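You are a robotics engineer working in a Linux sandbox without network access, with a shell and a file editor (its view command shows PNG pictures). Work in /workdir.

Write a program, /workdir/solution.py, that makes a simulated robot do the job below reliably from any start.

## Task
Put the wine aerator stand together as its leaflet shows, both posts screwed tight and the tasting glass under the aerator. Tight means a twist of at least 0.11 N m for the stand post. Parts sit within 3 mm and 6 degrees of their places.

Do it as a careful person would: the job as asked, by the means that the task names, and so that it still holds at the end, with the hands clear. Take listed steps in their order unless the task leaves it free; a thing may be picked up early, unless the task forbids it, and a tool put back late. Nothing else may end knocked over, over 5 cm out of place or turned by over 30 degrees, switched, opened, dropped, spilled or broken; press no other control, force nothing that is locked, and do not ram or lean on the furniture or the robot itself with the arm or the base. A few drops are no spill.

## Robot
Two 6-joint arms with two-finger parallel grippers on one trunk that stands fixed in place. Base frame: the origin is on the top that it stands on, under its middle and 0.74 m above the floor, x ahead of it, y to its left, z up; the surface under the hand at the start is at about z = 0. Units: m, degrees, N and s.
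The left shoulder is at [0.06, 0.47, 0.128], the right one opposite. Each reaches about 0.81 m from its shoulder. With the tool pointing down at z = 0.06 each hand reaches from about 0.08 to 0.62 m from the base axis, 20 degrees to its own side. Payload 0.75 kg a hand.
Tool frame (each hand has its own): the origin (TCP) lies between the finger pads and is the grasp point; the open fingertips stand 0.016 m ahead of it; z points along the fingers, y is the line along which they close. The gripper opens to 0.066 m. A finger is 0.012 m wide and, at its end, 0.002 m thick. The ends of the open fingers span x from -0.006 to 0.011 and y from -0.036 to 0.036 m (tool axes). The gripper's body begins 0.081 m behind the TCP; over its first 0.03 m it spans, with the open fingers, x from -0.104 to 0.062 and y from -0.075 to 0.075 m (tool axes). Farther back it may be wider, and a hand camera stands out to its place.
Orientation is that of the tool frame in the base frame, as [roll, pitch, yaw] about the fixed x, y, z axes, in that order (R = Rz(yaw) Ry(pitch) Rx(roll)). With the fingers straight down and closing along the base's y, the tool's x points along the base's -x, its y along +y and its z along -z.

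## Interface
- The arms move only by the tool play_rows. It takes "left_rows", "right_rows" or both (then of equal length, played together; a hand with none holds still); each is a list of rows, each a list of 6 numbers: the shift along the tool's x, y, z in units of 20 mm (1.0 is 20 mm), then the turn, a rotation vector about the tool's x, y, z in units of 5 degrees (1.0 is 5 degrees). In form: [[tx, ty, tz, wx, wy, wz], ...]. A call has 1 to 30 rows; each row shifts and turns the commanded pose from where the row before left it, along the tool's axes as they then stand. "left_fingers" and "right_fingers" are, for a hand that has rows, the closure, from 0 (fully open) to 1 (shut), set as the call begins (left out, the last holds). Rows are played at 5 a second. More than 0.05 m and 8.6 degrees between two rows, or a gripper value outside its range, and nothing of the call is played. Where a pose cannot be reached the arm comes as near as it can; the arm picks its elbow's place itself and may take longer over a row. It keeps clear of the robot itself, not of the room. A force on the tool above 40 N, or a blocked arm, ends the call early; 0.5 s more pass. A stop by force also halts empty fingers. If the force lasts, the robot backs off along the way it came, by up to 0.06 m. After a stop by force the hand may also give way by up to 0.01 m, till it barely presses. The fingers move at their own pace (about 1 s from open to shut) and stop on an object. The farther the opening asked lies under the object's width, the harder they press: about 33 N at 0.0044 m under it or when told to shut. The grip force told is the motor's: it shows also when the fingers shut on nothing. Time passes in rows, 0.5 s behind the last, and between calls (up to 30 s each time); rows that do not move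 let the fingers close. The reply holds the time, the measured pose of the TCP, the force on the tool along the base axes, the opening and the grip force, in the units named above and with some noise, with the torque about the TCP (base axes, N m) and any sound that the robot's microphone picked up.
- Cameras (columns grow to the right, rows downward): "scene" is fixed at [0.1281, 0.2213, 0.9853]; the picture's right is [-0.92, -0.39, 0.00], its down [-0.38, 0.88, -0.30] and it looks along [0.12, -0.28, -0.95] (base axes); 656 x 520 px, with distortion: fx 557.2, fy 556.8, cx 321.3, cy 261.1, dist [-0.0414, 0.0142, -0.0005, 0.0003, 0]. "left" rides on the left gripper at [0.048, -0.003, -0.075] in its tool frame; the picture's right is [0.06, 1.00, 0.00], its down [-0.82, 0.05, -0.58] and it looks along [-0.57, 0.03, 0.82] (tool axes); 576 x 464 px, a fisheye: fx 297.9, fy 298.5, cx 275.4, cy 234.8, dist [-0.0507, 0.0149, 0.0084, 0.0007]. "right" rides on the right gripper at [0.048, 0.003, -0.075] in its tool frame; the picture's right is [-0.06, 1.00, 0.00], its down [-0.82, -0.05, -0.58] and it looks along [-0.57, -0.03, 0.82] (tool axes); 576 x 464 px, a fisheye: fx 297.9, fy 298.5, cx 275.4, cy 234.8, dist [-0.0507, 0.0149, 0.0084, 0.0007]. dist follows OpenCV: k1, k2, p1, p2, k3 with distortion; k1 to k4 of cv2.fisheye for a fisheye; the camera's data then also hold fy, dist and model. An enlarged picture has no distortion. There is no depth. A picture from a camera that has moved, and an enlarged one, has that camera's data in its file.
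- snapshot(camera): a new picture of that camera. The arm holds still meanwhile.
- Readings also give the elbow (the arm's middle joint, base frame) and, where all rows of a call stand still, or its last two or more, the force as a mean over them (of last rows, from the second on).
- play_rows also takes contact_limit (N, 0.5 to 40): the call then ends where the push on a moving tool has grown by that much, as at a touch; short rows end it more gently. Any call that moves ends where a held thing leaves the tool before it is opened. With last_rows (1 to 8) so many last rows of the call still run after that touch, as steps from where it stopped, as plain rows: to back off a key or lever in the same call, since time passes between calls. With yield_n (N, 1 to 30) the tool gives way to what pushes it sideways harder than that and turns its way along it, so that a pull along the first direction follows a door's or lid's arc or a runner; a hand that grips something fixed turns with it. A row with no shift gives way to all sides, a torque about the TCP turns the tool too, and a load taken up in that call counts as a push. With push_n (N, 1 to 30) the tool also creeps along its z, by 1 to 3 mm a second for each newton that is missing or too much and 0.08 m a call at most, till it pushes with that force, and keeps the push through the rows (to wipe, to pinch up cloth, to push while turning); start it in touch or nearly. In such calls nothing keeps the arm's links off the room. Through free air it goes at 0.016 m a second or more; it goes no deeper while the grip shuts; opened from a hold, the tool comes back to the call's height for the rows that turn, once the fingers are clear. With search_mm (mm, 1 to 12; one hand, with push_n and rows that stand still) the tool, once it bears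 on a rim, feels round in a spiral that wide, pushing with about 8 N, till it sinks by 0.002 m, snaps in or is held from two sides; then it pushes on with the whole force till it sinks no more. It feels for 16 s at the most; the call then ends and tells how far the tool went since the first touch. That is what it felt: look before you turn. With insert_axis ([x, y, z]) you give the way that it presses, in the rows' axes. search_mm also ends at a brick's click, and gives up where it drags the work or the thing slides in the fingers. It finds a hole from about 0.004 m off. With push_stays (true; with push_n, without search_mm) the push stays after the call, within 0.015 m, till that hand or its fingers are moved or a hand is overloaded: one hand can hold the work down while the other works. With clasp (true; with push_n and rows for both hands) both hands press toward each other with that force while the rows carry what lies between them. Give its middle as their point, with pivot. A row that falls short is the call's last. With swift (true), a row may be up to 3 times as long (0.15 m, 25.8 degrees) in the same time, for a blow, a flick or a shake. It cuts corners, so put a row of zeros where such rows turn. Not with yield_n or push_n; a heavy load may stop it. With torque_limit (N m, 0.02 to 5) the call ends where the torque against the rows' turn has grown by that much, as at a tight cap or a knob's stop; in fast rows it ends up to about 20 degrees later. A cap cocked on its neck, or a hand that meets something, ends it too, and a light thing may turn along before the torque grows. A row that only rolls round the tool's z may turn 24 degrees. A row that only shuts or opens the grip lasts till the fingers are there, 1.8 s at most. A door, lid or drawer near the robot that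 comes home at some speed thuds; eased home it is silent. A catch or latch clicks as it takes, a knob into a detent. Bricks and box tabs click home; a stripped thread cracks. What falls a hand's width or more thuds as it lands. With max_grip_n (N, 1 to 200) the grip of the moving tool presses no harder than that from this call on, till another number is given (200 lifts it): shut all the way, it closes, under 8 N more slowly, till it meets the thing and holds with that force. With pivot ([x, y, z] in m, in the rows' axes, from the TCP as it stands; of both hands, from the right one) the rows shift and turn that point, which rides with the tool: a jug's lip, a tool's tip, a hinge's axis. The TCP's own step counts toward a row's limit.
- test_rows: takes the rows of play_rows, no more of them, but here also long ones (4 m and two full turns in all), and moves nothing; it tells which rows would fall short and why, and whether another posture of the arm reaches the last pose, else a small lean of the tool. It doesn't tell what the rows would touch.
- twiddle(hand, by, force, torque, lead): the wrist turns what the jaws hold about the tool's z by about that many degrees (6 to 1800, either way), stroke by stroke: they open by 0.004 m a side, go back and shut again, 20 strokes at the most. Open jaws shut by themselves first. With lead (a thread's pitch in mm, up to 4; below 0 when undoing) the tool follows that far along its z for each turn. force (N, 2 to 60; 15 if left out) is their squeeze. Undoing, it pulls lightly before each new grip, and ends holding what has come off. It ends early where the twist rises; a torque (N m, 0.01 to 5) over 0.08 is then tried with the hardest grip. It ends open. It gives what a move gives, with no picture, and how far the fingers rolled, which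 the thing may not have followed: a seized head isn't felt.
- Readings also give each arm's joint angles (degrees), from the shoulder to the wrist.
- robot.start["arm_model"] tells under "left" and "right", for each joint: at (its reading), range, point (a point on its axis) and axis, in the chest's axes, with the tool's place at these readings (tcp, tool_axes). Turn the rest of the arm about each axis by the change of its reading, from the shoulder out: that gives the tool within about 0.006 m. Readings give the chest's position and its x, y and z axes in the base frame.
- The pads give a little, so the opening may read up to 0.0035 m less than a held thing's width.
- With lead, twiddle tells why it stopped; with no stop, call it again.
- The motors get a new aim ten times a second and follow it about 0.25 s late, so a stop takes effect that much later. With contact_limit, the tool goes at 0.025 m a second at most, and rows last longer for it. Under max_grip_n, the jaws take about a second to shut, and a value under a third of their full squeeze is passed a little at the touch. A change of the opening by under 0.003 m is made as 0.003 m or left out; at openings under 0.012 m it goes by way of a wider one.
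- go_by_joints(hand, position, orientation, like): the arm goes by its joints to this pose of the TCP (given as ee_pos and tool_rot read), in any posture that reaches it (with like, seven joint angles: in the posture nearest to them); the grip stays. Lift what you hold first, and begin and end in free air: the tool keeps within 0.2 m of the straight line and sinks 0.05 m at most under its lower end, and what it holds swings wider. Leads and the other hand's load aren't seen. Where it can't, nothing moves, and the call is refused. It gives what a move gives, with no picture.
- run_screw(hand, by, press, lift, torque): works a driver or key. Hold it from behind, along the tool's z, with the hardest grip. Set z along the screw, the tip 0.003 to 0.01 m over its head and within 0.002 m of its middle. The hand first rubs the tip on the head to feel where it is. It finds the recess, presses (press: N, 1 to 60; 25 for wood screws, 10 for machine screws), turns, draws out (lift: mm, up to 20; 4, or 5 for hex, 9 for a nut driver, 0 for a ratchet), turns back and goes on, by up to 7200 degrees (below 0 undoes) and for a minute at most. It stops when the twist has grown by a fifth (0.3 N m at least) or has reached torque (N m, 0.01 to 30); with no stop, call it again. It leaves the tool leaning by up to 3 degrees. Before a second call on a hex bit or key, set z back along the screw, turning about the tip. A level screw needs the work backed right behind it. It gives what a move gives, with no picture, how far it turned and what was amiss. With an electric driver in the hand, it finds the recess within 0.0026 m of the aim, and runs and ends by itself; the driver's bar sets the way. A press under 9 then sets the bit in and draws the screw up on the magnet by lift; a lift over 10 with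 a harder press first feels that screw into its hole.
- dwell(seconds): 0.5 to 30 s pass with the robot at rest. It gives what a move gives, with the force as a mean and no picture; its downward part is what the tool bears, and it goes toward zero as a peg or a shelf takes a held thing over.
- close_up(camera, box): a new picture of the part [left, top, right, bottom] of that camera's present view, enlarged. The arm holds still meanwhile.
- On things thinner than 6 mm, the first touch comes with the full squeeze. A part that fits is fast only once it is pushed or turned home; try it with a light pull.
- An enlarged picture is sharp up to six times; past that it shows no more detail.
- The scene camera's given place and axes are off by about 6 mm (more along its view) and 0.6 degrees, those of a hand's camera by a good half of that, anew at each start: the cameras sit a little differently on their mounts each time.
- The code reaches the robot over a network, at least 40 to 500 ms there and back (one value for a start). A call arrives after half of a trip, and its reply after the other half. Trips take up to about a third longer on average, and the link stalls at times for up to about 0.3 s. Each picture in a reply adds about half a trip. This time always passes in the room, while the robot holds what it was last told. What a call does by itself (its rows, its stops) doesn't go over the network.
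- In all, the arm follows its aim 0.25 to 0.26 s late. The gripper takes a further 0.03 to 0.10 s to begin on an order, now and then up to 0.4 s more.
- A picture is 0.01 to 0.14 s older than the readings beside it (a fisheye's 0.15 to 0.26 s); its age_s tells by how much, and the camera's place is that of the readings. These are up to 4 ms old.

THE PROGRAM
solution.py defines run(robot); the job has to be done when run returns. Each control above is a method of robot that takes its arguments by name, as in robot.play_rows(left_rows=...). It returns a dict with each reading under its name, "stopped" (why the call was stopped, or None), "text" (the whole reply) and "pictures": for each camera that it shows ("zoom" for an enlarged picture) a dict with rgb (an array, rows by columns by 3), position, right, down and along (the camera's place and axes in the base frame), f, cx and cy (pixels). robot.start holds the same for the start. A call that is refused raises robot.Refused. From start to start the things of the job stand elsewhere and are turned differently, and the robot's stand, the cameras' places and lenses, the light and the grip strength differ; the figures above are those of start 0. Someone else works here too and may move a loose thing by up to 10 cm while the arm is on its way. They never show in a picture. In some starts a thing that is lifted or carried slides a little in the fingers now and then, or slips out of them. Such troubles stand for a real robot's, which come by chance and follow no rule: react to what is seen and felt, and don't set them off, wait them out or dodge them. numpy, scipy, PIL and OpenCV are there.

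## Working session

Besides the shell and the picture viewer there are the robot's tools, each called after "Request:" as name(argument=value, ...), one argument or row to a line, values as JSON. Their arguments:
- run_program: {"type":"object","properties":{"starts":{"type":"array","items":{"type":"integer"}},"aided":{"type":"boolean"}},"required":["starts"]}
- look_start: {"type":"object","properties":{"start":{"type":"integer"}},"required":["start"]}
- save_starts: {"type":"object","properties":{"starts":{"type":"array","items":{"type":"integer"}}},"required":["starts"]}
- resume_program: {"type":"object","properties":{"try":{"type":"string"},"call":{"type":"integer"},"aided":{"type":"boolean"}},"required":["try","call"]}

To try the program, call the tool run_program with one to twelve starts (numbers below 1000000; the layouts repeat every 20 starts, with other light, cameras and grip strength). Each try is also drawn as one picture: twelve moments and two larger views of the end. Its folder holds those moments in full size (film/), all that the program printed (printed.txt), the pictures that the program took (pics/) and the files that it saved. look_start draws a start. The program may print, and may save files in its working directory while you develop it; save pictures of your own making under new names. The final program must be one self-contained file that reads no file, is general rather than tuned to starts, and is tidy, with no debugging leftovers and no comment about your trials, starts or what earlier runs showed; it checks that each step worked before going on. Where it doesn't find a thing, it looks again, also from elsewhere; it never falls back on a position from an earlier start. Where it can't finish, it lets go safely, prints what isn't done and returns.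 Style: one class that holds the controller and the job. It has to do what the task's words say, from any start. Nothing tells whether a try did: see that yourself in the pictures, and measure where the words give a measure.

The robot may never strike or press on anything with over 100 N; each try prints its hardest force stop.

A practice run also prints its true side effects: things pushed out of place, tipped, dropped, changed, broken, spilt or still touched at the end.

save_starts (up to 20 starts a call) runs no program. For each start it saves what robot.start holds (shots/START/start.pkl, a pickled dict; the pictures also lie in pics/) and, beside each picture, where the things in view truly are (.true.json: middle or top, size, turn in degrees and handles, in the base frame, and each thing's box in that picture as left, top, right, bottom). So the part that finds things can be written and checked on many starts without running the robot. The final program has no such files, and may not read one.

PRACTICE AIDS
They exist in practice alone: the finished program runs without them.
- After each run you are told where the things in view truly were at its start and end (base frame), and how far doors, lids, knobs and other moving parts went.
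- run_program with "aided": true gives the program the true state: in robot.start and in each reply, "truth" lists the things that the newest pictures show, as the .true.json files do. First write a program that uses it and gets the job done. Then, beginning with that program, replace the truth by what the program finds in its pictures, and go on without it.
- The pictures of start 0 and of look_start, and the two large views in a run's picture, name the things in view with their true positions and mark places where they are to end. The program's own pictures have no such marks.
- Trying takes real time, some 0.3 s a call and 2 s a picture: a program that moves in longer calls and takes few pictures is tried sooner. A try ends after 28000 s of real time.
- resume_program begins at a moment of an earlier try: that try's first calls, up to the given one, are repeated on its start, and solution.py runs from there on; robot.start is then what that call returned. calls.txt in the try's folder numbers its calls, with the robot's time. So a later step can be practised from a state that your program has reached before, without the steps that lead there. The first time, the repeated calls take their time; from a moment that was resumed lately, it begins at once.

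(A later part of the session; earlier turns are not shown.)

```bash
cd /workdir && cat src/40_arms.py src/55_grasps.py
```

```text
# ---------------------------------------------------------------- arms (joint angles in radians)

def forward(shoulder, joints):
    """Tool poses, elbows and wrists for joint angles."""
    upper = Rotation.from_euler("ZY", joints[..., :2])
    fore = Rotation.from_euler("ZY", np.stack([joints[..., 0], joints[..., 1] + joints[..., 2]], -1))
    elbow = shoulder + upper.apply(UPPER_ARM)
    wrist = elbow + fore.apply((0, 0, FOREARM))
    pose = np.zeros(joints.shape[:-1] + (4, 4))
    pose[..., :3, :3] = (fore * Rotation.from_euler("ZYZ", joints[..., 3:])).as_matrix()
    pose[..., :3, 3] = wrist + HAND * pose[..., :3, 2]
    pose[..., 3, 3] = 1
    return pose, elbow, wrist


def backward(shoulder, pose):
    """Elbow-up joint angles for tool poses; the elbow comes out straight where they are too far."""
    x, y, z = np.moveaxis(pose[..., :3, 3] - HAND * pose[..., :3, 2] - shoulder, -1, 0)
    span, upper, crank = np.sqrt(x * x + y * y + z * z), np.linalg.norm(UPPER_ARM), np.arctan2(*UPPER_ARM[::2])
    inner = np.arccos(np.clip((upper ** 2 + span ** 2 - FOREARM ** 2) / (2 * upper * span), -1, 1))
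    bend = np.arccos(np.clip((span ** 2 - upper ** 2 - FOREARM ** 2) / (2 * upper * FOREARM), -1, 1))
    waist, pitch = np.arctan2(y, x), np.arctan2(np.hypot(x, y), z) - inner
    fore = Rotation.from_euler("ZY", np.stack([waist, pitch + bend], -1)).as_matrix()
    rest = np.swapaxes(fore, -1, -2) @ pose[..., :3, :3]
    return np.stack([waist, pitch - crank, bend + crank, np.arctan2(rest[..., 1, 2], rest[..., 0, 2]),
                     np.arccos(np.clip(rest[..., 2, 2], -1, 1)), np.arctan2(rest[..., 2, 1], -rest[..., 2, 0])], -1)


def in_range(joints):
    """Whether postures keep off the joints' ends, and keep the gripper's outrigger off the forearm."""
    folded = (np.abs(joints[..., 5]) > np.radians(120)) & (joints[..., 4] > np.radians(98))
    return np.all((joints > JOINT_RANGE[0]) & (joints < JOINT_RANGE[1]), -1) & ~folded


def leverage(joints):
    """How hard gravity pulls on each joint; about 1 with its links level."""
    _, lift, elbow, twist, pitch, _ = np.moveaxis(joints, -1, 0)
    fore = lift + elbow
    hand = np.sin(fore) * np.cos(pitch) + np.cos(fore) * np.sin(pitch) * np.cos(twist)
    pull = np.zeros(joints.shape)
    pull[..., 1] = 0.6 * np.sin(lift + 0.2) + 0.35 * np.sin(fore) + 0.07 * hand
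    pull[..., 2] = 0.85 * np.sin(fore) + 0.15 * hand
    pull[..., 3] = -np.sin(fore) * np.sin(pitch) * np.sin(twist)
    pull[..., 4] = np.sin(fore) * np.cos(pitch) * np.cos(twist) + np.cos(fore) * np.sin(pitch)
    return pull


def friction_band(joints):
    """How far each joint's command has to lead before the joint follows."""
    return FRICTION + LOADED_FRICTION * np.abs(leverage(joints))


def read_pose(reply, side):
    pose = frame(reply[f"{side}_ee_pos"])
    pose[:3, :3] = Rotation.from_euler("xyz", reply[f"{side}_tool_rot"], degrees=True).as_matrix()
    return pose


def make_arm(side, start):
    """An arm's state. Its errors: place of its stand, joint offsets, sag, camera mount and local drift."""
    model = start["arm_model"][side]
    shoulder = np.add(start["chest position"], (*model["point"][0][:2], 0))
    pose = read_pose(start, side)
    return SimpleNamespace(
        side=side, shoulder=shoulder, joints=backward(shoulder, pose), slack=np.zeros(6),
        gap=start[f"{side}_finger_gap"], mount=inverse(pose) @ make_view(start["pictures"][side]).pose,
        errors=np.zeros(ERROR_SIZES.shape), covariance=np.diag(ERROR_SIZES.ravel() ** 2),
        seen_from=pose, held=None, grip=None, pressing=False)


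def true_tool(arm, joints, errors=None):
    """Where the tool really is at these joint readings."""
    stand, offsets, sag, _, drift = arm.errors if errors is None else errors
    pose = forward(arm.shoulder, joints + offsets + sag * leverage(joints))[0]
    return displaced(np.eye(4), stand, arm.shoulder) @ pose @ frame(drift[:3], drift[3:])


def true_mount(arm, errors=None):
    return displaced(arm.mount, (arm.errors if errors is None else errors)[3])


def true_camera(arm, joints, errors=None):
    return true_tool(arm, joints, errors) @ true_mount(arm, errors)


def joints_for(arm, poses):
    """The joint readings at which the tool really is at these poses."""
    stand, offsets, sag, _, drift = arm.errors
    joints = backward(arm.shoulder, inverse(displaced(np.eye(4), stand, arm.shoulder)) @ poses
                      @ inverse(frame(drift[:3], drift[3:])))
    return np.where(joints[..., 2:3] > JOINT_RANGE[0, 2] - 0.1,
                    joints - offsets - sag * leverage(joints - offsets), 0.0)


def sensitivity(arm, predict):
    """How the pose predict(errors) moves with each of the arm's errors."""
    pose = predict(arm.errors)
    nudges = 1e-6 * np.eye(arm.errors.size).reshape(-1, *arm.errors.shape)
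    return np.column_stack([difference(predict(arm.errors + nudge), pose) for nudge in nudges]) / 1e-6


def learn(arm, predict, measured, information):
    """Iterated Kalman update of the arm's errors from a measurement of the pose predict(errors)."""
    prior = arm.errors
    for _ in range(3):
        slope = sensitivity(arm, predict)
        covariance = np.linalg.inv(np.linalg.inv(arm.covariance) + slope.T @ information @ slope)
        surprise = difference(measured, predict(arm.errors)) + slope @ (arm.errors - prior).ravel()
        arm.errors = prior + (covariance @ slope.T @ information @ surprise).reshape(prior.shape)
    arm.covariance = (covariance + covariance.T) / 2


def forget_drift(arm, joints):
    """The local drift fades as the tool leaves the place where it was measured."""
    pose = forward(arm.shoulder, joints)[0]
    moved = np.linalg.norm(difference(pose, arm.seen_from) * [1, 1, 1, 0.2, 0.2, 0.2])
    keep = np.ones(arm.errors.shape)
    keep[4] = np.exp(-(moved + 0.01) / 0.15)
    arm.errors, arm.seen_from = arm.errors * keep, pose
    arm.covariance = arm.covariance * np.outer(keep, keep) + np.diag((ERROR_SIZES ** 2 * (1 - keep ** 2)).ravel())


def rows_along(poses):
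    """Rows for play_rows that lead through the poses."""
    steps = [inverse(before) @ after for before, after in zip(poses, poses[1:])]
    return [[*map(float, step[:3, 3] / 0.02), *map(float, np.degrees(rotation_vector(step[:3, :3])) / 5)]
            for step in steps]


# ---------------------------------------------------------------- the gripper's form

def on_fingers(points, gap):
    """Points of one finger (mm, y counted from its pad) on both fingers, in the tool frame."""
    points = np.asarray(points) / 1000 + (0, gap / 2, 0)
    return points, points * (1, -1, 1)


def finger_outline(gap):
    rows = []
    for side, corners in zip((1, -1), on_fingers(FINGER_EDGES, gap)):
        outwards = (1, 0, 0), (0, -side, 0), (0, -side, 0)
        rows += [segment(*ends, outward, LIGHTER, 0.0015)[1:-1] for ends, outward in zip(corners, outwards)]
    return np.vstack(rows)


def finger_points(gap):
    sections = [np.array([np.interp(z, FINGER_SECTIONS[:, 0], column) for column in FINGER_SECTIONS.T])
                for z in np.linspace(-74, 16, 13)]
    return on_fingers([(x, y, z) for z, back, front, inner, outer in sections
                       for x in (back, (back + front) / 2, front) for y in (inner, outer)], gap)


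def mask_fingers(view, mount, gap):
    """Marks what the fingers cover in a hand camera's view as unusable."""
    local = SimpleNamespace(**{**vars(view), "pose": mount})
    for side, (upper, tip, inner) in zip((1, -1), on_fingers(FINGER_EDGES, gap)):
        corners = [(0.035, side * 0.3, -0.04), upper[0] + (0.008, side * 0.02, 0), upper[0], upper[1], *tip, inner[1],
                   inner[1] + 0.8 * (inner[1] - inner[0]), (-0.3, side * gap, -0.2), (-0.1, side * 0.3, -0.15)]
        border = np.vstack([np.linspace(a, b, 12) for a, b in zip(corners, corners[1:] + corners[:1])])
        polygon = [np.round(project(local, border)).astype(np.int32)]
        cv2.fillPoly(view.usable, polygon, 0)
        cv2.polylines(view.usable, polygon, True, 0, 5)


def box_points(low, high, step=14):
    axes = [np.linspace(a, b, int((b - a) / step) + 2) for a, b in zip(low, high)]
    grid = np.stack(np.meshgrid(*axes), -1).reshape(-1, 3)
    return grid[np.any((grid == low) | (grid == high), 1)] / 1000


GRIPPER_BODY = np.vstack([box_points(low, high) for low, high in GRIPPER_BOXES])


# ---------------------------------------------------------------- room to move

def distance_to(shape, points):
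    """Distance from points in a shape's frame to its hull."""
    if shape.round:
        cells = np.stack([np.hypot(points[..., 0], points[..., 1]), points[..., 2] + FAR], -1) * 1000
        return FAR - sample(shape.nearness, cells)
    over = np.abs(points - (0, 0, shape.height / 2)) - (*shape.half, shape.height / 2)
    return np.linalg.norm(np.maximum(over, 0), axis=-1) + np.minimum(over.max(-1), 0)


def room(tools, points, bodies):
    """For each tool pose, the least distance between its points and the bodies, given as (shape, pose)."""
    least = np.full(len(tools), FAR)
    middle = (points.min(0) + points.max(0)) / 2
    size = np.linalg.norm(points - middle, axis=1).max()
    for shape, pose in bodies:
        local = inverse(pose) @ tools
        centres = local[:, :3, :3] @ middle + local[:, :3, 3]
        near = np.linalg.norm(centres - (0, 0, shape.height / 2), axis=1) < size + shape.reach + FAR / 2
        if near.any():
            placed = points @ np.swapaxes(local[near, :3, :3], 1, 2) + local[near, None, :3, 3]
            least[near] = np.minimum(least[near], distance_to(shape, placed).min(1))
    return least


def arm_room(arm, joints, bodies, gap, load=()):
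    """For each posture, how far the forearm, the gripper and the points of its load stay from the bodies."""
    least = room(true_tool(arm, joints), np.vstack([GRIPPER_BODY, *finger_points(gap), *load]), bodies)
    forearm = np.linspace(*forward(arm.shoulder, joints)[1:], 9)
    for shape, pose in bodies:
        least = np.minimum(least, distance_to(shape, apply(inverse(pose), forearm)).min(0) - LINK_RADIUS)
    return least


def waypoints(arm, ends):
    """Postures for a way between two to lead through: above them, back along their fingers, and strewn around."""
    rng, tools = np.random.default_rng(0), true_tool(arm, ends)
    near = [raised(tools @ frame((0, 0, -back)), up) for back in (0, 0.05, 0.1) for up in (0, 0.025, 0.05, 0.08, 0.12, 0.17)]
    near = np.vstack([ends, joints_for(arm, np.vstack(near[1:]))])
    strewn = ends[0] + rng.uniform(-0.3, 1.3, (150, 1)).clip(0, 1) * (ends[1] - ends[0])
    strewn += rng.uniform(0.2, 1, (150, 1)) * rng.normal((0, -0.3, 0, 0, 0, 0), (0.2, 0.2, 0.25, 0.1, 0.2, 0.2), (150, 6))
    return np.vstack([near, *(ends - (0, angle, 0, 0, 0, 0) for angle in (0.05, 0.1, 0.2, 0.35)), strewn])


def route(arm, goal, bodies, load):
    """Postures that lead to the goal posture by a short way. It keeps its distance, the more the farther from its ends."""
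    def is_free(postures, growth):
        away = np.linalg.norm(true_tool(arm, postures)[:, None, :3, 3] - places, axis=2)
        needed = np.minimum((tight + growth * away).min(1), TRAVEL_ROOM)
        return arm_room(arm, postures, bodies, arm.gap, load) > needed

    def is_open(a, b, growth):
        path = np.linspace(a, b, int(np.abs(b - a).max() / 0.02) + 3)[1:-1]
        return all(is_free(path[k::4], growth).all() for k in range(min(4, len(path))))

    ends = np.array([arm.joints, goal])
    places = true_tool(arm, ends)[:, :3, 3]
    tight = arm_room(arm, ends, bodies, arm.gap, load) - 0.002
    for growth in 0.12, 0.02:
        if is_open(*ends, growth):
            return ends[1:]
        nodes = waypoints(arm, ends)[2:]
        nodes = np.vstack([ends, nodes[in_range(nodes) & is_free(nodes, growth)]])
        lengths = np.linalg.norm((nodes[:, None] - nodes) * (0.5, 0.55, 0.45, 0.2, 0.25, 0.15), axis=2) + 0.04
        cleared = set()
        for _ in range(400):
            total, before = dijkstra(lengths, indices=1, return_predecessors=True)
            if np.isinf(total[0]):
                break
            way = [0]
            while way[-1] != 1:
                way.append(before[way[-1]])
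            for a, b in sorted(set(zip(way, way[1:])) - cleared):
                if not is_open(nodes[a], nodes[b], growth):
                    lengths[a, b] = lengths[b, a] = np.inf
                    break
                cleared.add((a, b))
            else:
                return nodes[way[1:]]
    raise RuntimeError(f"the {arm.side} arm has no free way")


def surface_points(shape):
    if not shape.round:
        return box_points(np.r_[-shape.half, 0] * 1000, np.r_[shape.half, shape.height] * 1000)
    heights = np.linspace(0, shape.height, int(shape.height / 0.01) + 2)
    return np.vstack([ring(np.interp(z, *shape.profile.T[::-1]), z)[::3, 0] for z in heights])


def step_sizes(poses):
    """Lengths of the steps between poses; a turn counts like the way of a point 0.3 m off its axis."""
    cosine = (np.sum(poses[1:, :3, :3] * poses[:-1, :3, :3], (1, 2)) - 1) / 2
    return np.maximum(np.linalg.norm(np.diff(poses[:, :3, 3], axis=0), axis=1), 0.3 * np.arccos(np.clip(cosine, -1, 1)))


# ---------------------------------------------------------------- grasps

def opening_for(thing):
    return min(HOLDS[thing.kind][0] + 0.018, OPEN)


def has_hold(arm, thing):
    return abs(arm.gap + 0.0015 - HOLDS[thing.kind][0]) < 0.004


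def symmetries(shape):
    return np.array([spun(angle) for angle in np.radians(np.arange(0, 360, 5 if shape.round else 180))])


def holds_of(thing):
    """The different ways to hold a thing, as tool poses in its frame, and what speaks against each."""
    ways = [(shift, lean, roll) for shift in ([0] if thing.shape.round else [0, -0.03, 0.03])
            for lean in range(0, 181, 10) for roll in (0, np.pi)]
    poses = [tool_pose((0, shift, HOLDS[thing.kind][1]), 90, lean) @ spun(roll) @ frame(-PAD) for shift, lean, roll in ways]
    return np.array(poses), np.array([8 * abs(shift) + 0.6 * np.sin(np.radians(lean)) ** 2 for shift, lean, _ in ways])


def backed_off(thing, pose, tools):
    """The tool poses drawn back along the fingers until these are clear of the thing."""
    points = apply(pose, surface_points(thing.shape))
    depth = np.sum(tools[..., :3, 3] * tools[..., :3, 2], -1) - (tools[..., :3, 2] @ points.T).min(-1)
    out = tools.copy()
    out[..., :3, 3] -= tools[..., :3, 2] * (depth[..., None] + 0.028)
    return out


def clearing(thing, pose, bodies):
    """How high a thing has to rise from a pose to be free of all around it."""
    heights = np.arange(0.034, 0.1, 0.006)
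    free = room(np.array([raised(pose, height) for height in heights]), surface_points(thing.shape), bodies) > 0.014
    return heights[free.argmax()]


def awkwardness(joints):
    """What speaks against postures: a stretched arm sticks and slips, and a twisted wrist has little way left."""
    return (np.maximum(0.85 - joints[..., 2], 0) + 0.15 * joints[..., 3] ** 2 + 0.02 * joints[..., 5] ** 2
            + np.maximum(0.6 - joints[..., 4], 0))


def grasp_costs(arm, thing, pose, tools, bodies):
    """What speaks against taking up or setting down a thing at a pose with the tool so; infinite if it cannot be done."""
    floors = [body for body in bodies if any(body[0] is SHAPES[kind] for kind in ("table", "board", "base"))]
    others = [body for body in bodies if not any(body is floor for floor in floors)]
    back, high = backed_off(thing, pose, tools), raised(tools, clearing(thing, pose, bodies))
    stops = np.array([tools, (tools + back) / 2, back, (tools + high) / 2, high])
    joints = joints_for(arm, stops.reshape(-1, 4, 4)).reshape(len(stops), -1, 6)
    wrist_height = tools[:, 2, 3] - HAND * tools[:, 2, 2]
    costs = np.where(in_range(joints).all(0) & (tools[:, 2, 2] < 0.1) & (wrist_height > 0.085),
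                     awkwardness(joints).max(0), np.inf)
    gap = opening_for(thing)
    for points, near, least, wanted in ((np.vstack(finger_points(gap)), floors, 0.001, 0.003),
                                        (GRIPPER_BODY, [*floors, (thing.shape, pose)], 0.005, 0.015)):
        left = np.isfinite(costs)
        space = room(tools[left], points, near)
        costs[left] += np.where(space < least, np.inf, np.maximum(1 - space / wanted, 0))
    space = np.full(len(tools), FAR)
    for postures in joints:
        left = np.isfinite(costs) & (space > 0.003)
        if left.any():
            space[left] = np.minimum(space[left], arm_room(arm, postures[left], others, gap))
    costs += np.where(space > 0.003, 2 * np.maximum(1 - space / 0.016, 0) ** 2, np.inf)
    return costs + 2 * tools[:, 2, 1] ** 2 + 3 * np.maximum(tools[:, 2, 2] + 0.55, 0)


def grasp_table(arms, thing, pose, bodies):
    """For each arm and hold, the cost of the best grasp of a thing at a pose, and the tool's pose for it."""
    holds, faults = holds_of(thing)
    tools = pose @ symmetries(thing.shape)[None] @ holds[:, None]
    costs = np.array([grasp_costs(arm, thing, pose, tools.reshape(-1, 4, 4), bodies).reshape(tools.shape[:2])
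                      for arm in arms])
    return SimpleNamespace(pose=pose, costs=costs.min(2) + faults / 2, tools=tools[np.arange(len(holds)), costs.argmin(2)])


def first_leg(tables):
    """The first move on the cheapest way from the first table's pose to the last one's: (table, arm, hold), cost."""
    costs = np.array([table.costs.ravel() for table in tables])
    both = costs[:, None] + costs[None]
    legs = both.min(2) + 1.5
    np.fill_diagonal(legs, np.inf)
    remaining = np.r_[np.full(len(tables) - 1, np.inf), 0]
    for _ in range(3):
        remaining = np.minimum(remaining, (legs + remaining).min(1))
    stop = np.argmin(legs[0] + remaining)
    return (tables[stop], *np.unravel_index(both[0, stop].argmin(), tables[0].costs.shape)), (legs[0] + remaining)[stop]


def spare_poses(thing, board, bodies):
    """Poses on free patches all along the board in which a thing can be set down, to be taken up again another way."""
    bands = np.mgrid[-0.12:0.1:0.01, -0.315:0.315:0.01, 0:1].T.reshape(-1, 3)
    spots = apply(board.pose, bands + (0, 0, SHAPES["board"].height))
    standing = [(shape, pose) for shape, pose in bodies if shape is not SHAPES["board"] and shape is not SHAPES["table"]]
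    space = np.min([distance_to(shape, apply(inverse(pose), spots + (0, 0, z)))
                    for shape, pose in standing for z in (0.01, 0.07)], 0).clip(0, FAR) - 0.02 * spots[:, 0]
    best = [band[space[band].argmax()] for band in np.array_split(np.arange(len(spots)), 7)]
    turns = [] if thing.kind == "aerator" else [np.eye(4)] if thing.shape.round else [np.eye(4), spun(np.pi / 2)]
    if thing.kind in ("glass", "aerator", "post") and (tilt_of(thing.pose) > 30 or not turns):
        lying = frame(rotvec=(0, np.radians(RESTS[thing.kind][1][1][0]), 0))
        turns += [spun(heading) @ lying for heading in np.arange(6) * np.pi / 3]
    poses = np.array([grounded(thing.shape, frame(spot) @ turn @ frame((0, 0, -thing.shape.height / 2)), [board])
                      for spot in spots[best] for turn in turns])
    return list(poses[room(poses, surface_points(thing.shape), standing) > 0.012])


def rolled(arm, pose, roll):
    """The posture for a tool pose, turned about the fingers until the last joint stands at this angle."""
    for _ in range(3):
        pose = pose @ spun(roll - joints_for(arm, pose)[5])
    return joints_for(arm, pose)
```

```bash
cd /workdir && sed -n 1,350p src/60_controller.py
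```

```text
class StandAssembler:
    """Drives both arms and does the job."""

    def __init__(self, robot):
        self.robot = robot
        self.arms = [make_arm(side, robot.start) for side in ("left", "right")]
        self.things = {}
        self.placed = []
        self.holders = []
        self.first_stud = 0.0
        self.surveys = 0
        self.searched = False
        self.trouble = None

    def say(self, *a):  # DBG
        print(f"[{getattr(self.robot, 'n', 0)}]", *(round(float(x), 4 if abs(x) < .1 else 2) if isinstance(x, (float, np.floating)) else x for x in a), file=open("debug.txt", "a"))  # DBG
  # DBG
    # ------------------------------------------------------------ moving

    def take_readings(self, reply):
        for arm in self.arms:
            joints = backward(arm.shoulder, read_pose(reply, arm.side))
            band = np.inf if arm.pressing else friction_band(joints)
            arm.slack = np.clip(arm.slack - (joints - arm.joints), -band, band)
            arm.joints, arm.gap = joints, reply[f"{arm.side}_finger_gap"]
        return reply

    def tool(self, arm):
        return true_tool(arm, arm.joints)

    def play(self, arm, rows, **options):
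        if "fingers" in options:
            options[f"{arm.side}_fingers"] = float(np.clip(options.pop("fingers"), 0, 1))
        return self.take_readings(self.robot.play_rows(**{f"{arm.side}_rows": rows}, **options))

    def follow(self, arm, path, stride, **options):
        """Leads the joints through the path, each command ahead by what the joint's friction swallows."""
        commands = [arm.joints + arm.slack]
        for before, after in zip([arm.joints, *path], path):
            band = friction_band(after)
            lead = np.where(np.abs(after - before) > DEAD_BAND, np.sign(after - before) * band,
                            np.clip(commands[-1] - before, -band, band))
            commands.append(after + lead)
        fine = np.vstack([commands[:1], *(np.linspace(a, b, 9)[1:] for a, b in zip(commands, commands[1:]))])
        way = np.r_[0, np.cumsum(step_sizes(forward(arm.shoulder, fine)[0]) + 1e-9)]
        count = int(1.57 * way[-1] / stride) + 1
        marks = way[-1] * (1 - np.cos(np.linspace(0, np.pi, count + 1))) / 2
        commands = np.column_stack([np.interp(marks, way, column) for column in fine.T])
        for first in range(0, count, 29):
            part = commands[first:first + 30]
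            arm.slack = arm.slack + part[-1] - part[0]
            reply = self.play(arm, rows_along(forward(arm.shoulder, part)[0]) + [[0.0] * 6], **options)
            if reply["stopped"]:
                arm.slack, arm.pressing = np.zeros(6), False
                raise RuntimeError(f"the {arm.side} arm was stopped: {reply['stopped']}")

    def slide(self, arm, goal, stride=0.015):
        """Moves the tool straight to a pose."""
        start = self.tool(arm)
        count = int(step_sizes(np.array([start, goal]))[0] / 0.015) + 1
        path = joints_for(arm, np.array(between(start, goal, count)))
        if not path.any(1).all():
            raise RuntimeError(f"the {arm.side} arm cannot reach far enough")
        self.follow(arm, path, stride)

    def settle(self, arm, goal, point=(0, 0, 0), tolerance=0.0008, slop=0.002):
        """Corrects the tool until a point that rides with it is where the goal puts it; slop is for the height."""
        for _ in range(6):
            tool = self.tool(arm)
            miss = apply(goal, point) - apply(tool, point)
            if np.hypot(*miss[:2]) < tolerance and abs(miss[2]) < slop \
                    and np.linalg.norm(difference(goal, tool)[3:]) < 0.012:
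                return
            self.slide(arm, goal)

    def obstacles(self, but=()):
        """Everything to keep off. Until the parts are found, all the space that they may stand in counts."""
        bodies = [(SHAPES["table"], frame((0.3, 0, -SHAPES["table"].height))), (SHAPES["trunk"], np.eye(4)),
                  *((SHAPES["arm stand"], frame((*arm.shoulder[:2], 0))) for arm in self.arms)]
        if "board" in self.things:
            bodies.append((SHAPES["leaflet"], self.things["board"].pose @ LEAFLET))
        if not self.holders:
            bodies.append((SHAPES["unknown"], frame((0.3, 0, 0))))
        return bodies + self.bodies(but)

    def travel(self, arm, goal):
        """Takes the arm, and what it holds, through free air to a posture."""
        load = [apply(arm.grip, surface_points(arm.held.shape))] if arm.held else []
        for posture in route(arm, goal, self.obstacles(but=[arm.held]), load):
            self.follow(arm, [posture], 0.025 if arm.held else 0.04)

    def own_side(self, arm, position, heading=0, lean=0):
        """The posture for a pose that is given for the left arm; mirrored for the right one."""
        sign = np.sign(arm.shoulder[1])
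        return joints_for(arm, tool_pose(np.multiply(position, (1, sign, 1)), sign * heading, lean))

    def park(self, arm):
        goal = self.own_side(arm, PARKED)
        if np.abs(goal - arm.joints).max() > 0.1:
            self.travel(arm, goal)

    def set_gap(self, arm, gap, **options):
        return self.play(arm, [[0.0] * 6] * 3, fingers=1 - gap / OPEN, **options)

    # ------------------------------------------------------------ looking

    def bodies(self, but=()):
        """Everything that is known to be there, as (shape, pose)."""
        for arm in self.arms:
            if arm.held:
                arm.held.pose = self.tool(arm) @ arm.grip
        return [(shape, thing.pose @ place) for thing in self.things.values() if not any(thing is b for b in but)
                for shape, place in thing.members]

    def shoot(self, arm):
        """A picture from the resting hand, placed by what is known of the arm."""
        self.play(arm, [[0.0] * 6])
        view = make_view(self.robot.snapshot(camera=arm.side)["pictures"][arm.side])
        view.arm, view.joints, view.gap, view.frame = arm, arm.joints, arm.gap, view.usable
        return view

    def calibrate_mount(self, arm, views):
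        """Finds out how the camera sits on the gripper from where it sees the fingers."""
        mount = true_mount(arm)
        local = [SimpleNamespace(**{**vars(view), "pose": mount, "usable": view.frame}) for view in views]
        found = fit(local, lambda view, _: finger_outline(view.gap), np.eye(4), np.diag(ERROR_SIZES[3]), mount[:3, 3])
        if found.score > 0.4:
            learn(arm, lambda errors: true_mount(arm, errors), inverse(found.pose) @ mount,
                  found.information / len(views))

    def known(self, *names):
        return [self.things[name] for name in names if name in self.things]

    def missing(self):
        return [name for name in NAMES if name not in self.things and name not in self.placed]

    def due(self):
        return next((name for name in SEATS if name not in self.placed), None)

    def lose(self, name):
        """Gives a thing up, to be searched for; the base takes along what stands on it. Returns the error to raise."""
        for lost in [name, *(self.placed if name == "base" else [])]:
            self.things.pop(lost, None)
        return RuntimeError(f"the {name} is not where it should be")

    def free_arm(self, point):
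        """The empty hand nearest to a point, with the other one out of its way."""
        arm = min(self.arms, key=lambda arm: (bool(arm.held), np.linalg.norm(arm.shoulder - point)))
        self.take_over(arm)
        return arm

    def locate(self, view):
        """Places a hand camera's view by the board and the base in it, and learns the arm's errors from that."""
        def camera(errors):
            return true_camera(arm, view.joints, errors)

        arm = view.arm
        forget_drift(arm, view.joints)
        view.pose, view.usable = camera(arm.errors), view.frame.copy()
        mask_fingers(view, true_mount(arm), view.gap)
        slope = sensitivity(arm, camera)
        marks = self.known("board", "base", *self.placed[:2])
        members = [(shape, thing.pose @ place) for thing in marks for shape, place in thing.members]
        found = fit([view], outliner(members, self.bodies(but=marks)), np.eye(4),
                    np.linalg.cholesky(slope @ arm.covariance @ slope.T), view.pose[:3, 3])
        view.score = found.score
        if found.score > 0.35:
            learn(arm, camera, inverse(found.pose) @ view.pose, found.information)
            view.pose = camera(arm.errors)
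        return view

    def look(self, arm):
        return self.locate(self.shoot(arm))

    def survey(self):
        """Pictures of the whole work area from the empty hands; from other places each time."""
        views, rng = [], np.random.default_rng(self.surveys)
        for arm in self.arms:
            for position, heading, lean in [] if arm.held else SURVEY:
                x, y, turn = rng.uniform(-1, 1, 3) * (0.04, 0.04, 25) * (self.surveys > 0)
                goals = np.array([self.own_side(arm, np.add(position, (x, y, z)), heading + turn, lean)
                                  for z in (0, 0.04, 0.08)])
                goals = goals[in_range(goals) & (arm_room(arm, goals, self.obstacles(), arm.gap) > TRAVEL_ROOM)]
                if len(goals):
                    self.travel(arm, goals[0])
                    views.append(self.shoot(arm))
            self.park(arm)
        self.surveys += 1
        return views

    def calibrate(self, views, board_doubt):
        """Learns both arms' errors afresh from the views, and moves the board to where the arms agree that it is."""
        for arm in self.arms:
            sizes = ERROR_SIZES.copy()
            sizes[0, :2] += board_doubt
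            arm.errors, arm.covariance = np.zeros(sizes.shape), np.diag(sizes.ravel() ** 2)
            self.calibrate_mount(arm, [view for view in views if view.arm is arm])
        for view in views:
            self.locate(view)
        for view in views:
            self.locate(view)
        if board_doubt:
            left, right = (arm.errors[0, :2] for arm in self.arms)
            turn = (left[0] - right[0]) / (self.arms[0].shoulder[1] - self.arms[1].shoulder[1])
            board = self.things["board"]
            board.pose = spun(turn) @ frame((*-(left + right) / 2, 0)) @ board.pose

    def inspect(self, arm, target, count, distance=0.09):
        """Up to so many close pictures of a point, from directions as different as the arm can manage."""
        tools = np.array([tool_pose(target, heading, lean) @ spun(np.radians(roll)) @ frame((-0.012, 0, -distance))
                          for heading in range(0, 360, 30) for lean in (0, 20, 40) for roll in (0, 90, 180, 270)
                          if lean or not roll])
        joints = joints_for(arm, tools)
        tools, joints = tools[in_range(joints)], joints[in_range(joints)]
        eyes = (tools @ true_mount(arm))[:, :3, 3]
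        blocked = [is_hidden(target[None] + 0.04 * unit(eye - target), eye, self.bodies())[0] for eye in eyes]
        cost = 0.05 * np.abs(joints - arm.joints).max(1) + np.array(blocked)
        cost[arm_room(arm, joints, self.obstacles(), arm.gap) < TRAVEL_ROOM] = np.inf
        views = []
        while len(views) < count and np.isfinite(cost).any():
            best = np.argmin(cost)
            cost[best] = np.inf
            try:
                self.travel(arm, joints[best])
            except RuntimeError:
                continue
            views.append(self.look(arm))
            cost += np.exp(4 * (unit(eyes - target) @ unit(eyes[best] - target) - 1))
        return views

    def refit(self, thing, views, across, up, tilt, start=None):
        """Fits a thing to the views that show it best, given how far it may be off (metres and degrees)."""
        start = thing.pose if start is None else start
        centre = middle(thing, start)
        turn = tilt if thing.shape.round else np.degrees(across / thing.shape.reach)
        return fit(nearest(views, centre, 6), outliner(thing.members, self.bodies(but=[thing])), start,
                   spread(across, up, tilt, turn), centre)

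    def candidates(self, name, views, filled, floors, count):
        """Fits of a thing at its likeliest places, best first; no more are tried once one leaves no doubt."""
        thing, found = make_thing(name.split()[-1], np.eye(4)), []
        sure, rests = RESTS[thing.kind]
        others = [body for body in self.obstacles() if body[0] is not SHAPES["unknown"]]
        if name == self.due() and self.first_stud and "base" in self.things:
            found.append(self.refit(thing, views, 0.003, 0.003, 4, self.seat(name)))
        for tilt, perch in rests:
            for pose in guesses(thing.shape, tilt, perch, filled[..., int(name == "aerator")], floors, others, count):
                if found and found[-1].score > sure:
                    return found[-1:]
                doubt = (0.003, 7) if tilt % 180 else (0.0012, 1)
                result = self.refit(thing, views, 0.007, *doubt, pose)
                if result.score > 0.55 * sure:
                    again = self.refit(thing, views, 0.007 if result.score < sure else 0.002, *doubt, result.pose)
                    sunk = (grounded(thing.shape, again.pose, floors) - again.pose)[2, 3]
                    result = again if abs(sunk + perch) < 0.005 else result
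                result.score *= 0.85 if tilt == 180 else 1
                found.append(result)
        return sorted(found, key=lambda result: -result.score)

    def adopt(self, name, pose, views):
        """Takes in a thing that has been found; the base brings along what was put on it."""
        thing = self.things[name] = make_thing(name.split()[-1], pose)
        if is_plumb(pose):
            thing.pose = self.refit(thing, views, 0.001, 0.001, 0, levelled(pose, middle(thing))).pose
        if name == "base":
            thing.pose = thing.pose @ spun(np.pi * (thing.pose[1, 1] < 0))
            for part in self.placed:
                self.things[part] = make_thing(part.split()[-1], self.seat(part))

    def identify(self, views):
        """Takes in the missing things that the views show beyond doubt. Returns the candidates for the others."""
        doubtful = {}
        for count in (3, 5, 12):
            if not self.missing():
                break
            floors = self.known("board", "base")
            filled = vote(views, floors, self.obstacles())
            for name in self.missing():
                found = doubtful[name] = self.candidates(name, views, filled, floors, count)
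                if found and found[0].score > RESTS[name.split()[-1]][0] * (0.85 if count == 12 else 1):
                    self.adopt(name, doubtful.pop(name)[0].pose, views)
        return doubtful

    def track_stand(self, views, across=0.0015):
        """Follows the base, which lies loose, with all that stands on it. False if the views show it to be gone."""
        base, group = self.things["base"], self.known("base", *self.placed)
        members = [(shape, inverse(base.pose) @ thing.pose @ place) for thing in group for shape, place in thing.members]
        outline_of = outliner(members, self.bodies(but=group))
        found = fit(views, outline_of, base.pose, spread(across, 0, 0, 600 * across))
        self.say('stand', found.score, found.count, mm(difference(found.pose, base.pose)))  # DBG
        if found.count < 50:
            return True
        if found.score < 0.2:
            starts = [displaced(base.pose, np.r_[0, 0, 0, 0, 0, turn], apply(base.pose, (0, y, 0)))
                      for y in (-POST_Y, POST_Y) for turn in np.radians([0, -10, -20, -30])]
            wide = max((fit(views, outline_of, start, spread(0.006, 0, 0, 4)) for start in starts),
                       key=lambda result: result.score * (result.count > 80))
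            self.say('stand wide', wide.score, wide.count, mm(difference(wide.pose, base.pose)))  # DBG
            found = wide if wide.score * (wide.count > 80) > max(0.19, 1.4 * found.score) else found
        if found.score < 0.13:
            return False
        motion = found.pose @ inverse(base.pose)
        for thing in group[1:]:
            thing.pose = motion @ thing.pose
        base.pose = found.pose
        return True

    def track(self, thing, views, across, up, tilt, start=None):
        """Updates a thing's pose from the views; tells whether they show it there."""
        found = self.refit(thing, views, across, up, tilt, start)
        self.say('track', thing.kind, found.score, found.count, mm(difference(found.pose, thing.pose)))  # DBG
        seen = found.score > 0.62 * RESTS[thing.kind][0]
        if seen:
            thing.pose = found.pose
        return seen

    def track_held(self, arm, view):
        """Finds out how the held thing lies in the fingers, where it can slide down the pads and swing between them."""
        def attempt(slack, swing=0, drop=0):
            start = frame(PAD + drop * unit(tool[2, :3] * (-1, 0, -1)), (0, np.radians(swing), 0)) @ frame(-PAD)
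            doubt = np.diag([0.0015 * slack, 0.0004, 0.001 * slack, *np.radians([0.7, 2 * slack, 0.7])])
            return fit([view], outline_of, tool @ start @ arm.grip, np.kron(np.eye(2), tool[:3, :3]) @ doubt,
                       apply(tool, PAD))

        thing, tool = arm.held, self.tool(arm)
        outline_of, found = outliner(thing.members, self.bodies(but=[thing])), None
        for swings in [0], [-45, -30, -15, 15, 30, 45]:
            found = found or attempt(1)
            other = max((attempt(2, swing, drop) for swing in swings for drop in (0, 0.007, 0.014, 0.021)),
                        key=lambda result: result.score * min(result.count, 80))
            self.say('held', found.score, found.count, other.score, other.count, *(mm(np.kron(np.eye(2), tool[:3, :3]).T @ difference(f.pose, tool @ arm.grip)) for f in (found, other)))  # DBG
            if other.score * min(other.count, 80) > 1.15 * found.score * min(found.count, 80):
                found = other
            if found.score > 0.62 * RESTS[thing.kind][0]:
                arm.grip, thing.pose = inverse(tool) @ found.pose, found.pose
                return True
        return False

    def search(self, views):
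        """Finds the missing things in the views, with a closer look at whatever only might be one of them."""
        for name, found in self.identify(views).items():
            for candidate in found[:2]:
                if name not in self.things and candidate.score > 0.17:
                    spot = middle(make_thing(name.split()[-1], candidate.pose))
                    views = views + self.inspect(self.free_arm(spot), spot, 3, 0.14)
                    self.identify(views)

    def take_stock(self):
```

```bash
cd /workdir && sed -n 351,700p src/60_controller.py
```

```text
        """Calibrates the arms on the board and finds everything on it."""
        views = self.survey()
        self.calibrate(views, 0.02)
        self.calibrate(views, 0)
        self.search(views)
        self.calibrate(views, 0)
        for name in list(self.things)[1:]:
            self.track(self.things[name], views, 0.001, 0.001, 0 if is_plumb(self.things[name].pose) else 1)
        self.holders = [(thing.shape, thing.pose) for thing in self.things.values() if thing.kind in ("post", "bridge")]

    def look_again(self):
        """Goes over the work area anew: confirms what is known, and searches for what is not."""
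        views = [self.locate(view) for view in self.survey()]
        if "base" in self.things and not self.track_stand(views, 0.003):
            self.lose("base")
        for name in sorted(set(self.things) - {"board", "base", *self.placed[:-1]}):
            thing = self.things[name]
            if any(thing is arm.held for arm in self.arms):
                continue
            seen = self.track(thing, views, 0.003, 0.001, 0 if is_plumb(thing.pose) else 3)
            if name in self.placed and not (seen and self.is_seated(name)):
                self.placed.remove(name)
            if not seen:
                self.lose(name)
        self.search(views)

    # ------------------------------------------------------------ handling

    def seat(self, name):
        support, height = SEATS[name]
        across = {"first post": self.first_stud, "second post": -self.first_stud}.get(name, 0)
        return self.things[support].pose @ frame((0, across, height))

    def in_seat(self, name):
        return inverse(self.seat(name)) @ self.things[name].pose

    def is_seated(self, name):
        """Whether a part, as last seen, sits in its seat."""
        thing, pose = self.things[name], self.in_seat(name)
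        self.say('SEAT', name, pose[:3, 3] * 1e3, tilt_of(pose), np.degrees(np.arctan2(pose[1, 0], pose[0, 0])))  # DBG
        across, up, tilt = LIMITS.get(thing.kind, (0.005, 0.003, 3))
        return np.hypot(*pose[:2, 3]) < across and -0.005 < pose[2, 3] < up and tilt_of(pose) < tilt \
            and (thing.shape.round or abs(pose[1, 0]) < 0.05)

    def take_over(self, arm):
        for other in self.arms:
            if other is not arm:
                self.park(other)

    def pick(self, arm, name, tool):
        """Takes up a thing with the tool at about this pose, and lifts it free."""
        thing = self.things[name]
        grip = inverse(tool) @ thing.pose
        self.take_over(arm)
        self.set_gap(arm, opening_for(thing))
        self.travel(arm, joints_for(arm, backed_off(thing, thing.pose, tool)))
        if not self.track(thing, [self.look(arm)], 0.003, 0.0003, 0 if is_plumb(thing.pose) else 2):
            raise self.lose(name)
        tool, bodies = thing.pose @ inverse(grip), self.obstacles(but=[thing])
        if np.isinf(grasp_costs(arm, thing, thing.pose, tool[None], bodies)[0]):
            raise RuntimeError(f"the {name} cannot be taken that way")
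        self.settle(arm, backed_off(thing, thing.pose, tool), PAD, 0.0012, 0.003)
        self.slide(arm, tool, 0.008)
        self.settle(arm, tool, PAD, 0.001, 0.0012)
        self.say('at grasp', mm(difference(self.tool(arm), tool)))  # DBG
        self.set_gap(arm, 0)
        self.say('gap', arm.gap)  # DBG
        if not has_hold(arm, thing):
            self.set_gap(arm, opening_for(thing))
            self.slide(arm, backed_off(thing, thing.pose, tool), 0.008)
            raise self.lose(name)
        height = clearing(thing, thing.pose, bodies)
        arm.held, arm.grip = thing, inverse(self.tool(arm)) @ thing.pose
        arm.grip[1, 3] -= apply(arm.grip, (0, 0, HOLDS[thing.kind][1]))[1]
        self.slide(arm, raised(self.tool(arm), height), 0.008)
        if not self.track_held(arm, self.look(arm)):
            raise RuntimeError(f"the {name} cannot be made out in the fingers")

    def carry(self, arm, poses):
        """Takes the held thing to above the handiest of these poses; returns that one, turned as the thing will be."""
        self.take_over(arm)
        thing, bodies = arm.held, self.obstacles(but=[arm.held])
        options = [pose @ symmetries(thing.shape) for pose in poses]
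        costs = np.array([grasp_costs(arm, thing, turns[0], turns @ inverse(arm.grip), bodies) for turns in options])
        if not np.isfinite(costs).any():
            raise RuntimeError(f"the {thing.kind} cannot be set down the way it is held")
        pose = np.vstack(options)[costs.argmin()]
        self.travel(arm, joints_for(arm, raised(pose @ inverse(arm.grip), clearing(thing, pose, bodies))))
        return pose

    def offset(self, arm, goal):
        """How far the held thing's foot is from where the tool's goal puts it."""
        return (self.tool(arm) @ arm.grip - goal @ arm.grip)[:3, 3]

    def line_up(self, arm, goal, height):
        """Brings the held thing plumb over its goal. It comes down in even steps, so that no joint has to turn back."""
        for _ in range(4):
            for extra in (0.009, 0.006, 0.003, 0):
                self.slide(arm, raised(goal, height + extra))
                self.say('  line', self.offset(arm, goal) * 1e3)  # DBG
            if np.hypot(*self.offset(arm, goal)[:2]) < HOLDS[arm.held.kind][3]:
                return

    def lower(self, arm, goal):
        """Lets the held thing down in small steps, until it bears."""
        height = self.offset(arm, goal)[2]
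        arm.pressing = True
        for aim in np.linspace(height, -0.003, int(height / 0.003) + 3)[1:]:
            self.slide(arm, raised(goal, aim))
            before, height = height, self.offset(arm, goal)[2]
            self.say('  lower', round(aim * 1e3, 1), self.offset(arm, goal) * 1e3)  # DBG
            if height > aim + 0.0035 and height > before - 0.001:
                return

    def put(self, arm, name):
        """Sets the held part into its seat, and lets go of it once it is seen to sit there."""
        def sight():
            view = self.look(arm)
            if not self.track_stand([view]) and not arm.pressing:
                raise self.lose("base")
            if support != "base":
                self.track(self.things[support], [view], 0.001, 0, 0)
            if not self.track_held(arm, view):
                raise RuntimeError(f"the {name} cannot be made out in the fingers")
            return self.seat(name) @ turn @ inverse(arm.grip)

        support, depth = SEATS[name][0], HOLDS[arm.held.kind][2]
        for _ in range(3):
            grip = arm.grip
            turn = inverse(self.seat(name)) @ self.carry(arm, [self.seat(name)])
            goal = sight()
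            if step_sizes(np.array([grip, arm.grip]))[0] < 0.012:
                break
        for _ in range(12):
            self.slide(arm, raised(goal, depth + 0.012), 0.008)
            arm.pressing = False
            goal = sight()
            self.line_up(arm, goal, depth + 0.002)
            self.lower(arm, goal)
            goal = sight()
            if self.is_seated(name):
                break
        else:
            raise RuntimeError(f"the {name} does not go into its seat")
        self.let_go(arm)
        view = self.look(arm)
        self.track_stand([view])
        if not self.track(self.things[name], [view], 0.0015, 0.0007, 1.5):
            raise self.lose(name)

    def set_down(self, arm, poses):
        """Rests the held thing at one of these poses, and sees how it stays."""
        thing, pose = arm.held, self.carry(arm, poses)
        self.track_held(arm, self.look(arm))
        goal = pose @ inverse(arm.grip)
        self.settle(arm, raised(goal, HOLDS[thing.kind][2] + 0.005), arm.grip[:3, 3], 0.0015)
        self.lower(arm, goal)
        self.let_go(arm)
        if not self.track(thing, [self.look(arm)], 0.003, 0.001, 0 if is_plumb(pose) else 4,
                          levelled(thing.pose, middle(thing)) if is_plumb(pose) else None):
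            self.lose(self.due())

    def let_go(self, arm):
        """Eases off, opens the fingers and draws them back."""
        thing = arm.held
        self.follow(arm, [arm.joints], 0.008)
        thing.pose = self.tool(arm) @ arm.grip
        self.set_gap(arm, opening_for(thing))
        arm.held, arm.pressing = None, False
        self.slide(arm, backed_off(thing, thing.pose, self.tool(arm)), 0.008)

    def resting_places(self, thing):
        poses = spare_poses(thing, self.things["board"], self.obstacles(but=[thing]) + self.holders)
        if thing.kind == "aerator" and "block" in self.things:
            poses.append(raised(self.things["block"].pose, 0.002))
        return poses

    def fetch(self, name):
        """Takes up a part for its seat or, where no grasp suits both ends, moves it to a place from which one does."""
        thing = self.things[name]
        bodies = self.obstacles(but=[thing])
        here, there = (grasp_table(self.arms, thing, pose, bodies) for pose in (thing.pose, self.seat(name)))
        (stop, side, hold), cost = first_leg([here, there])
        if cost > (here.costs.min() + there.costs.min()) + 3.2:
            stops = [grasp_table(self.arms, thing, pose, bodies) for pose in self.resting_places(thing)]
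            (stop, side, hold), cost = first_leg([here, *stops, there])
        self.say('PLAN', name, 'LR'[side], 180 - tilt_of(holds_of(thing)[0][hold]), cost, stop is there or (stop.pose[:3, 3], tilt_of(stop.pose)))  # DBG
        if np.isinf(cost):
            self.lose(name)
            raise RuntimeError(f"no hand can take the {name} to its place")
        self.pick(self.arms[side], name, here.tools[side, hold])
        if stop is not there:
            self.set_down(self.arms[side], [stop.pose])

    # ------------------------------------------------------------ screwing

    def twist(self, arm, degrees, sink):
        """Rolls the tool the tightening way while it sinks. Returns the torque that the wrist is left with."""
        count = int(degrees / 8) + 1
        reply = self.play(arm, [[0.0, 0.0, sink / 0.02 / count, 0.0, 0.0, degrees / 5 / count]] * count)
        arm.slack[5] = FRICTION[5]
        if reply["stopped"]:
            arm.slack = np.zeros(6)
            raise RuntimeError(f"the {arm.side} hand was stopped while turning: {reply['stopped']}")
        return -float(np.dot(reply[f"{arm.side}_ft_torque"], self.tool(arm)[:3, 2]))

    def stroke(self, arm, end, friction):
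        """Turns the gripped post until the wrist is at its end. Tells whether the post got tight on the way."""
        twists = [0.0, 0.0]
        while arm.joints[5] < end - 0.1 and np.mean(twists[-3:]) < TIGHT and min(twists[-6:]) < 0.1:
            stiff = twists[-1] > 0.1
            degrees = min(10 if stiff else 30, np.degrees(end - arm.joints[5]))
            twists.append(self.twist(arm, degrees, 0.001 if stiff else PITCH * degrees / 360) - friction)
        self.say('stroke', friction, np.array(twists[2:]))  # DBG
        return np.mean(twists[-3:]) > TIGHT or min(twists[-6:]) > 0.1 and np.mean(twists[-6:]) > 0.13

    def screw(self, name):
        """Screws down a post that stands on its stud, stroke by stroke, with the wrist's axis on the post's."""
        def grasp():
            return tool_pose(apply(post.pose, (0, 0, SCREW_HEIGHT)))

        def sight():
            view = self.look(arm)
            if not self.track_stand([view], 0.003):
                raise self.lose("base")
            if not self.track(post, [view], 0.001, 0.002, 0.3, self.seat(name)):
                raise self.lose(name)

        post = self.things[name]
        arm = self.free_arm(post.pose[:3, 3])
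        rolls = [roll for roll in np.radians(np.arange(-145, 146, 5)) if in_range(rolled(arm, grasp(), roll))]
        if not rolls:
            raise RuntimeError(f"no hand reaches over the {name}")
        self.set_gap(arm, opening_for(post))
        self.travel(arm, rolled(arm, backed_off(post, post.pose, grasp()), rolls[0] + 0.5))
        sight()
        self.slide(arm, true_tool(arm, rolled(arm, grasp(), rolls[0] + 0.5)), 0.008)
        friction = np.mean([self.twist(arm, 10, 0) for _ in range(5)])
        tight_strokes = 0
        for _ in range(10):
            self.follow(arm, [rolled(arm, grasp(), rolls[0])], 0.04)
            sight()
            if tight_strokes >= (1 if self.in_seat(name)[2, 3] < 0.0023 else 2):
                break
            self.settle(arm, true_tool(arm, rolled(arm, grasp(), rolls[0])), PAD * (0, 0, 1), 0.0008, 0.004)
            self.set_gap(arm, 0)
            tight_strokes += has_hold(arm, post) and self.stroke(arm, rolls[-1], friction)
            self.set_gap(arm, opening_for(post))
        self.follow(arm, [rolled(arm, grasp(), rolls[0] + 0.5)], 0.04)
        self.slide(arm, backed_off(post, post.pose, self.tool(arm)), 0.008)
        if not tight_strokes or not self.is_seated(name):
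            raise RuntimeError(f"the {name} does not get tight")
        post.pose = self.seat(name)

    # ------------------------------------------------------------ the job

    def advance(self):
        """Does the next thing that the leaflet asks for, or first looks for what is missing."""
        if not self.holders:
            return self.take_stock()
        self.searched = bool(set(self.missing()) - {"block"}) and not self.searched
        if self.searched:
            return self.look_again()
        name = self.due()
        for needed in "base", name:
            if needed not in self.things:
                raise RuntimeError(f"the {needed} is nowhere to be seen")
        if not self.first_stud:
            self.first_stud = -np.copysign(POST_Y, self.in_seat(name)[1, 3])
        if not self.is_seated(name) and not any(arm.held for arm in self.arms):
            self.fetch(name)
        for arm in self.arms:
            if arm.held:
                self.put(arm, name)
        if name in self.things and self.is_seated(name):
            if self.things[name].kind == "post":
                self.screw(name)
            self.placed.append(name)

    def unload(self, arm, anywhere):
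        """Leaves the held part in its seat or on a free patch; it is kept while the base is being searched for."""
        thing, has_base = arm.held, "base" in self.things
        thing.pose = self.tool(arm) @ arm.grip
        if has_base and self.is_seated(self.due()):
            return self.let_go(arm)
        if anywhere:
            self.lower(arm, grounded(thing.shape, thing.pose, self.known("board", "base")) @ inverse(arm.grip))
            return self.let_go(arm)
        for _ in range(2 if has_base else 6):
            lifted = joints_for(arm, raised(self.tool(arm), 0.018))
            if in_range(lifted):
                self.follow(arm, [lifted], 0.008)
            arm.pressing = False
        if has_base:
            self.track_held(arm, self.look(arm))
            self.set_down(arm, self.resting_places(thing))

    def clear_hands(self, anywhere):
        for arm in sorted(self.arms, key=lambda arm: not arm.held):
            self.play(arm, [[0.0] * 6] * 3)
            if arm.held and arm.gap < 0.006:
                arm.held, arm.pressing = None, False
                self.lose(self.due())
            if arm.held:
                self.unload(arm, anywhere)
            if not arm.held and arm.gap < 0.03:
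                self.set_gap(arm, 0.04)
            self.park(arm)

    def attempt(self, step, *arguments):
        """Runs a step, and tells whether it went through."""
        try:
            step(*arguments)
        except (RuntimeError, self.robot.Refused) as error:
            self.trouble = error
            self.say('TROUBLE', error)  # DBG
            return False
        return True

    def recover(self):
        """Brings the hands out of the way. If a held part finds no proper place, it is rested on what is below it."""
        return any(self.attempt(self.clear_hands, anywhere) for anywhere in (False, False, True, True))

    def check_stand(self):
        """Looks the stand over from several sides, and strikes out the parts that are not seen in their seats."""
        centre = apply(self.things["base"].pose, (0, 0, 0.09))
        views = self.inspect(self.free_arm(centre), centre, 3, 0.17)
        self.track_stand(views)
        self.placed = [name for name in self.placed
                       if self.track(self.things[name], views, 0.001, 0.001, 1) and self.is_seated(name)]

    def work(self):
        self.things["board"] = make_thing("board", find_board(make_view(self.robot.start["pictures"]["scene"])).pose)
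        for _ in range(32):
            if not self.due() or not (self.attempt(self.advance) or self.recover()):
                break
        if not self.due() and self.attempt(self.check_stand):
            self.trouble = "seen out of place at the last look"
        self.recover()
        if any(arm.held for arm in self.arms):
            self.attempt(self.clear_hands, True)
        undone = [name for name in SEATS if name not in self.placed]
        print(f"Not done: {', '.join(undone)} ({self.trouble})." if undone else "The stand is put together.")
```

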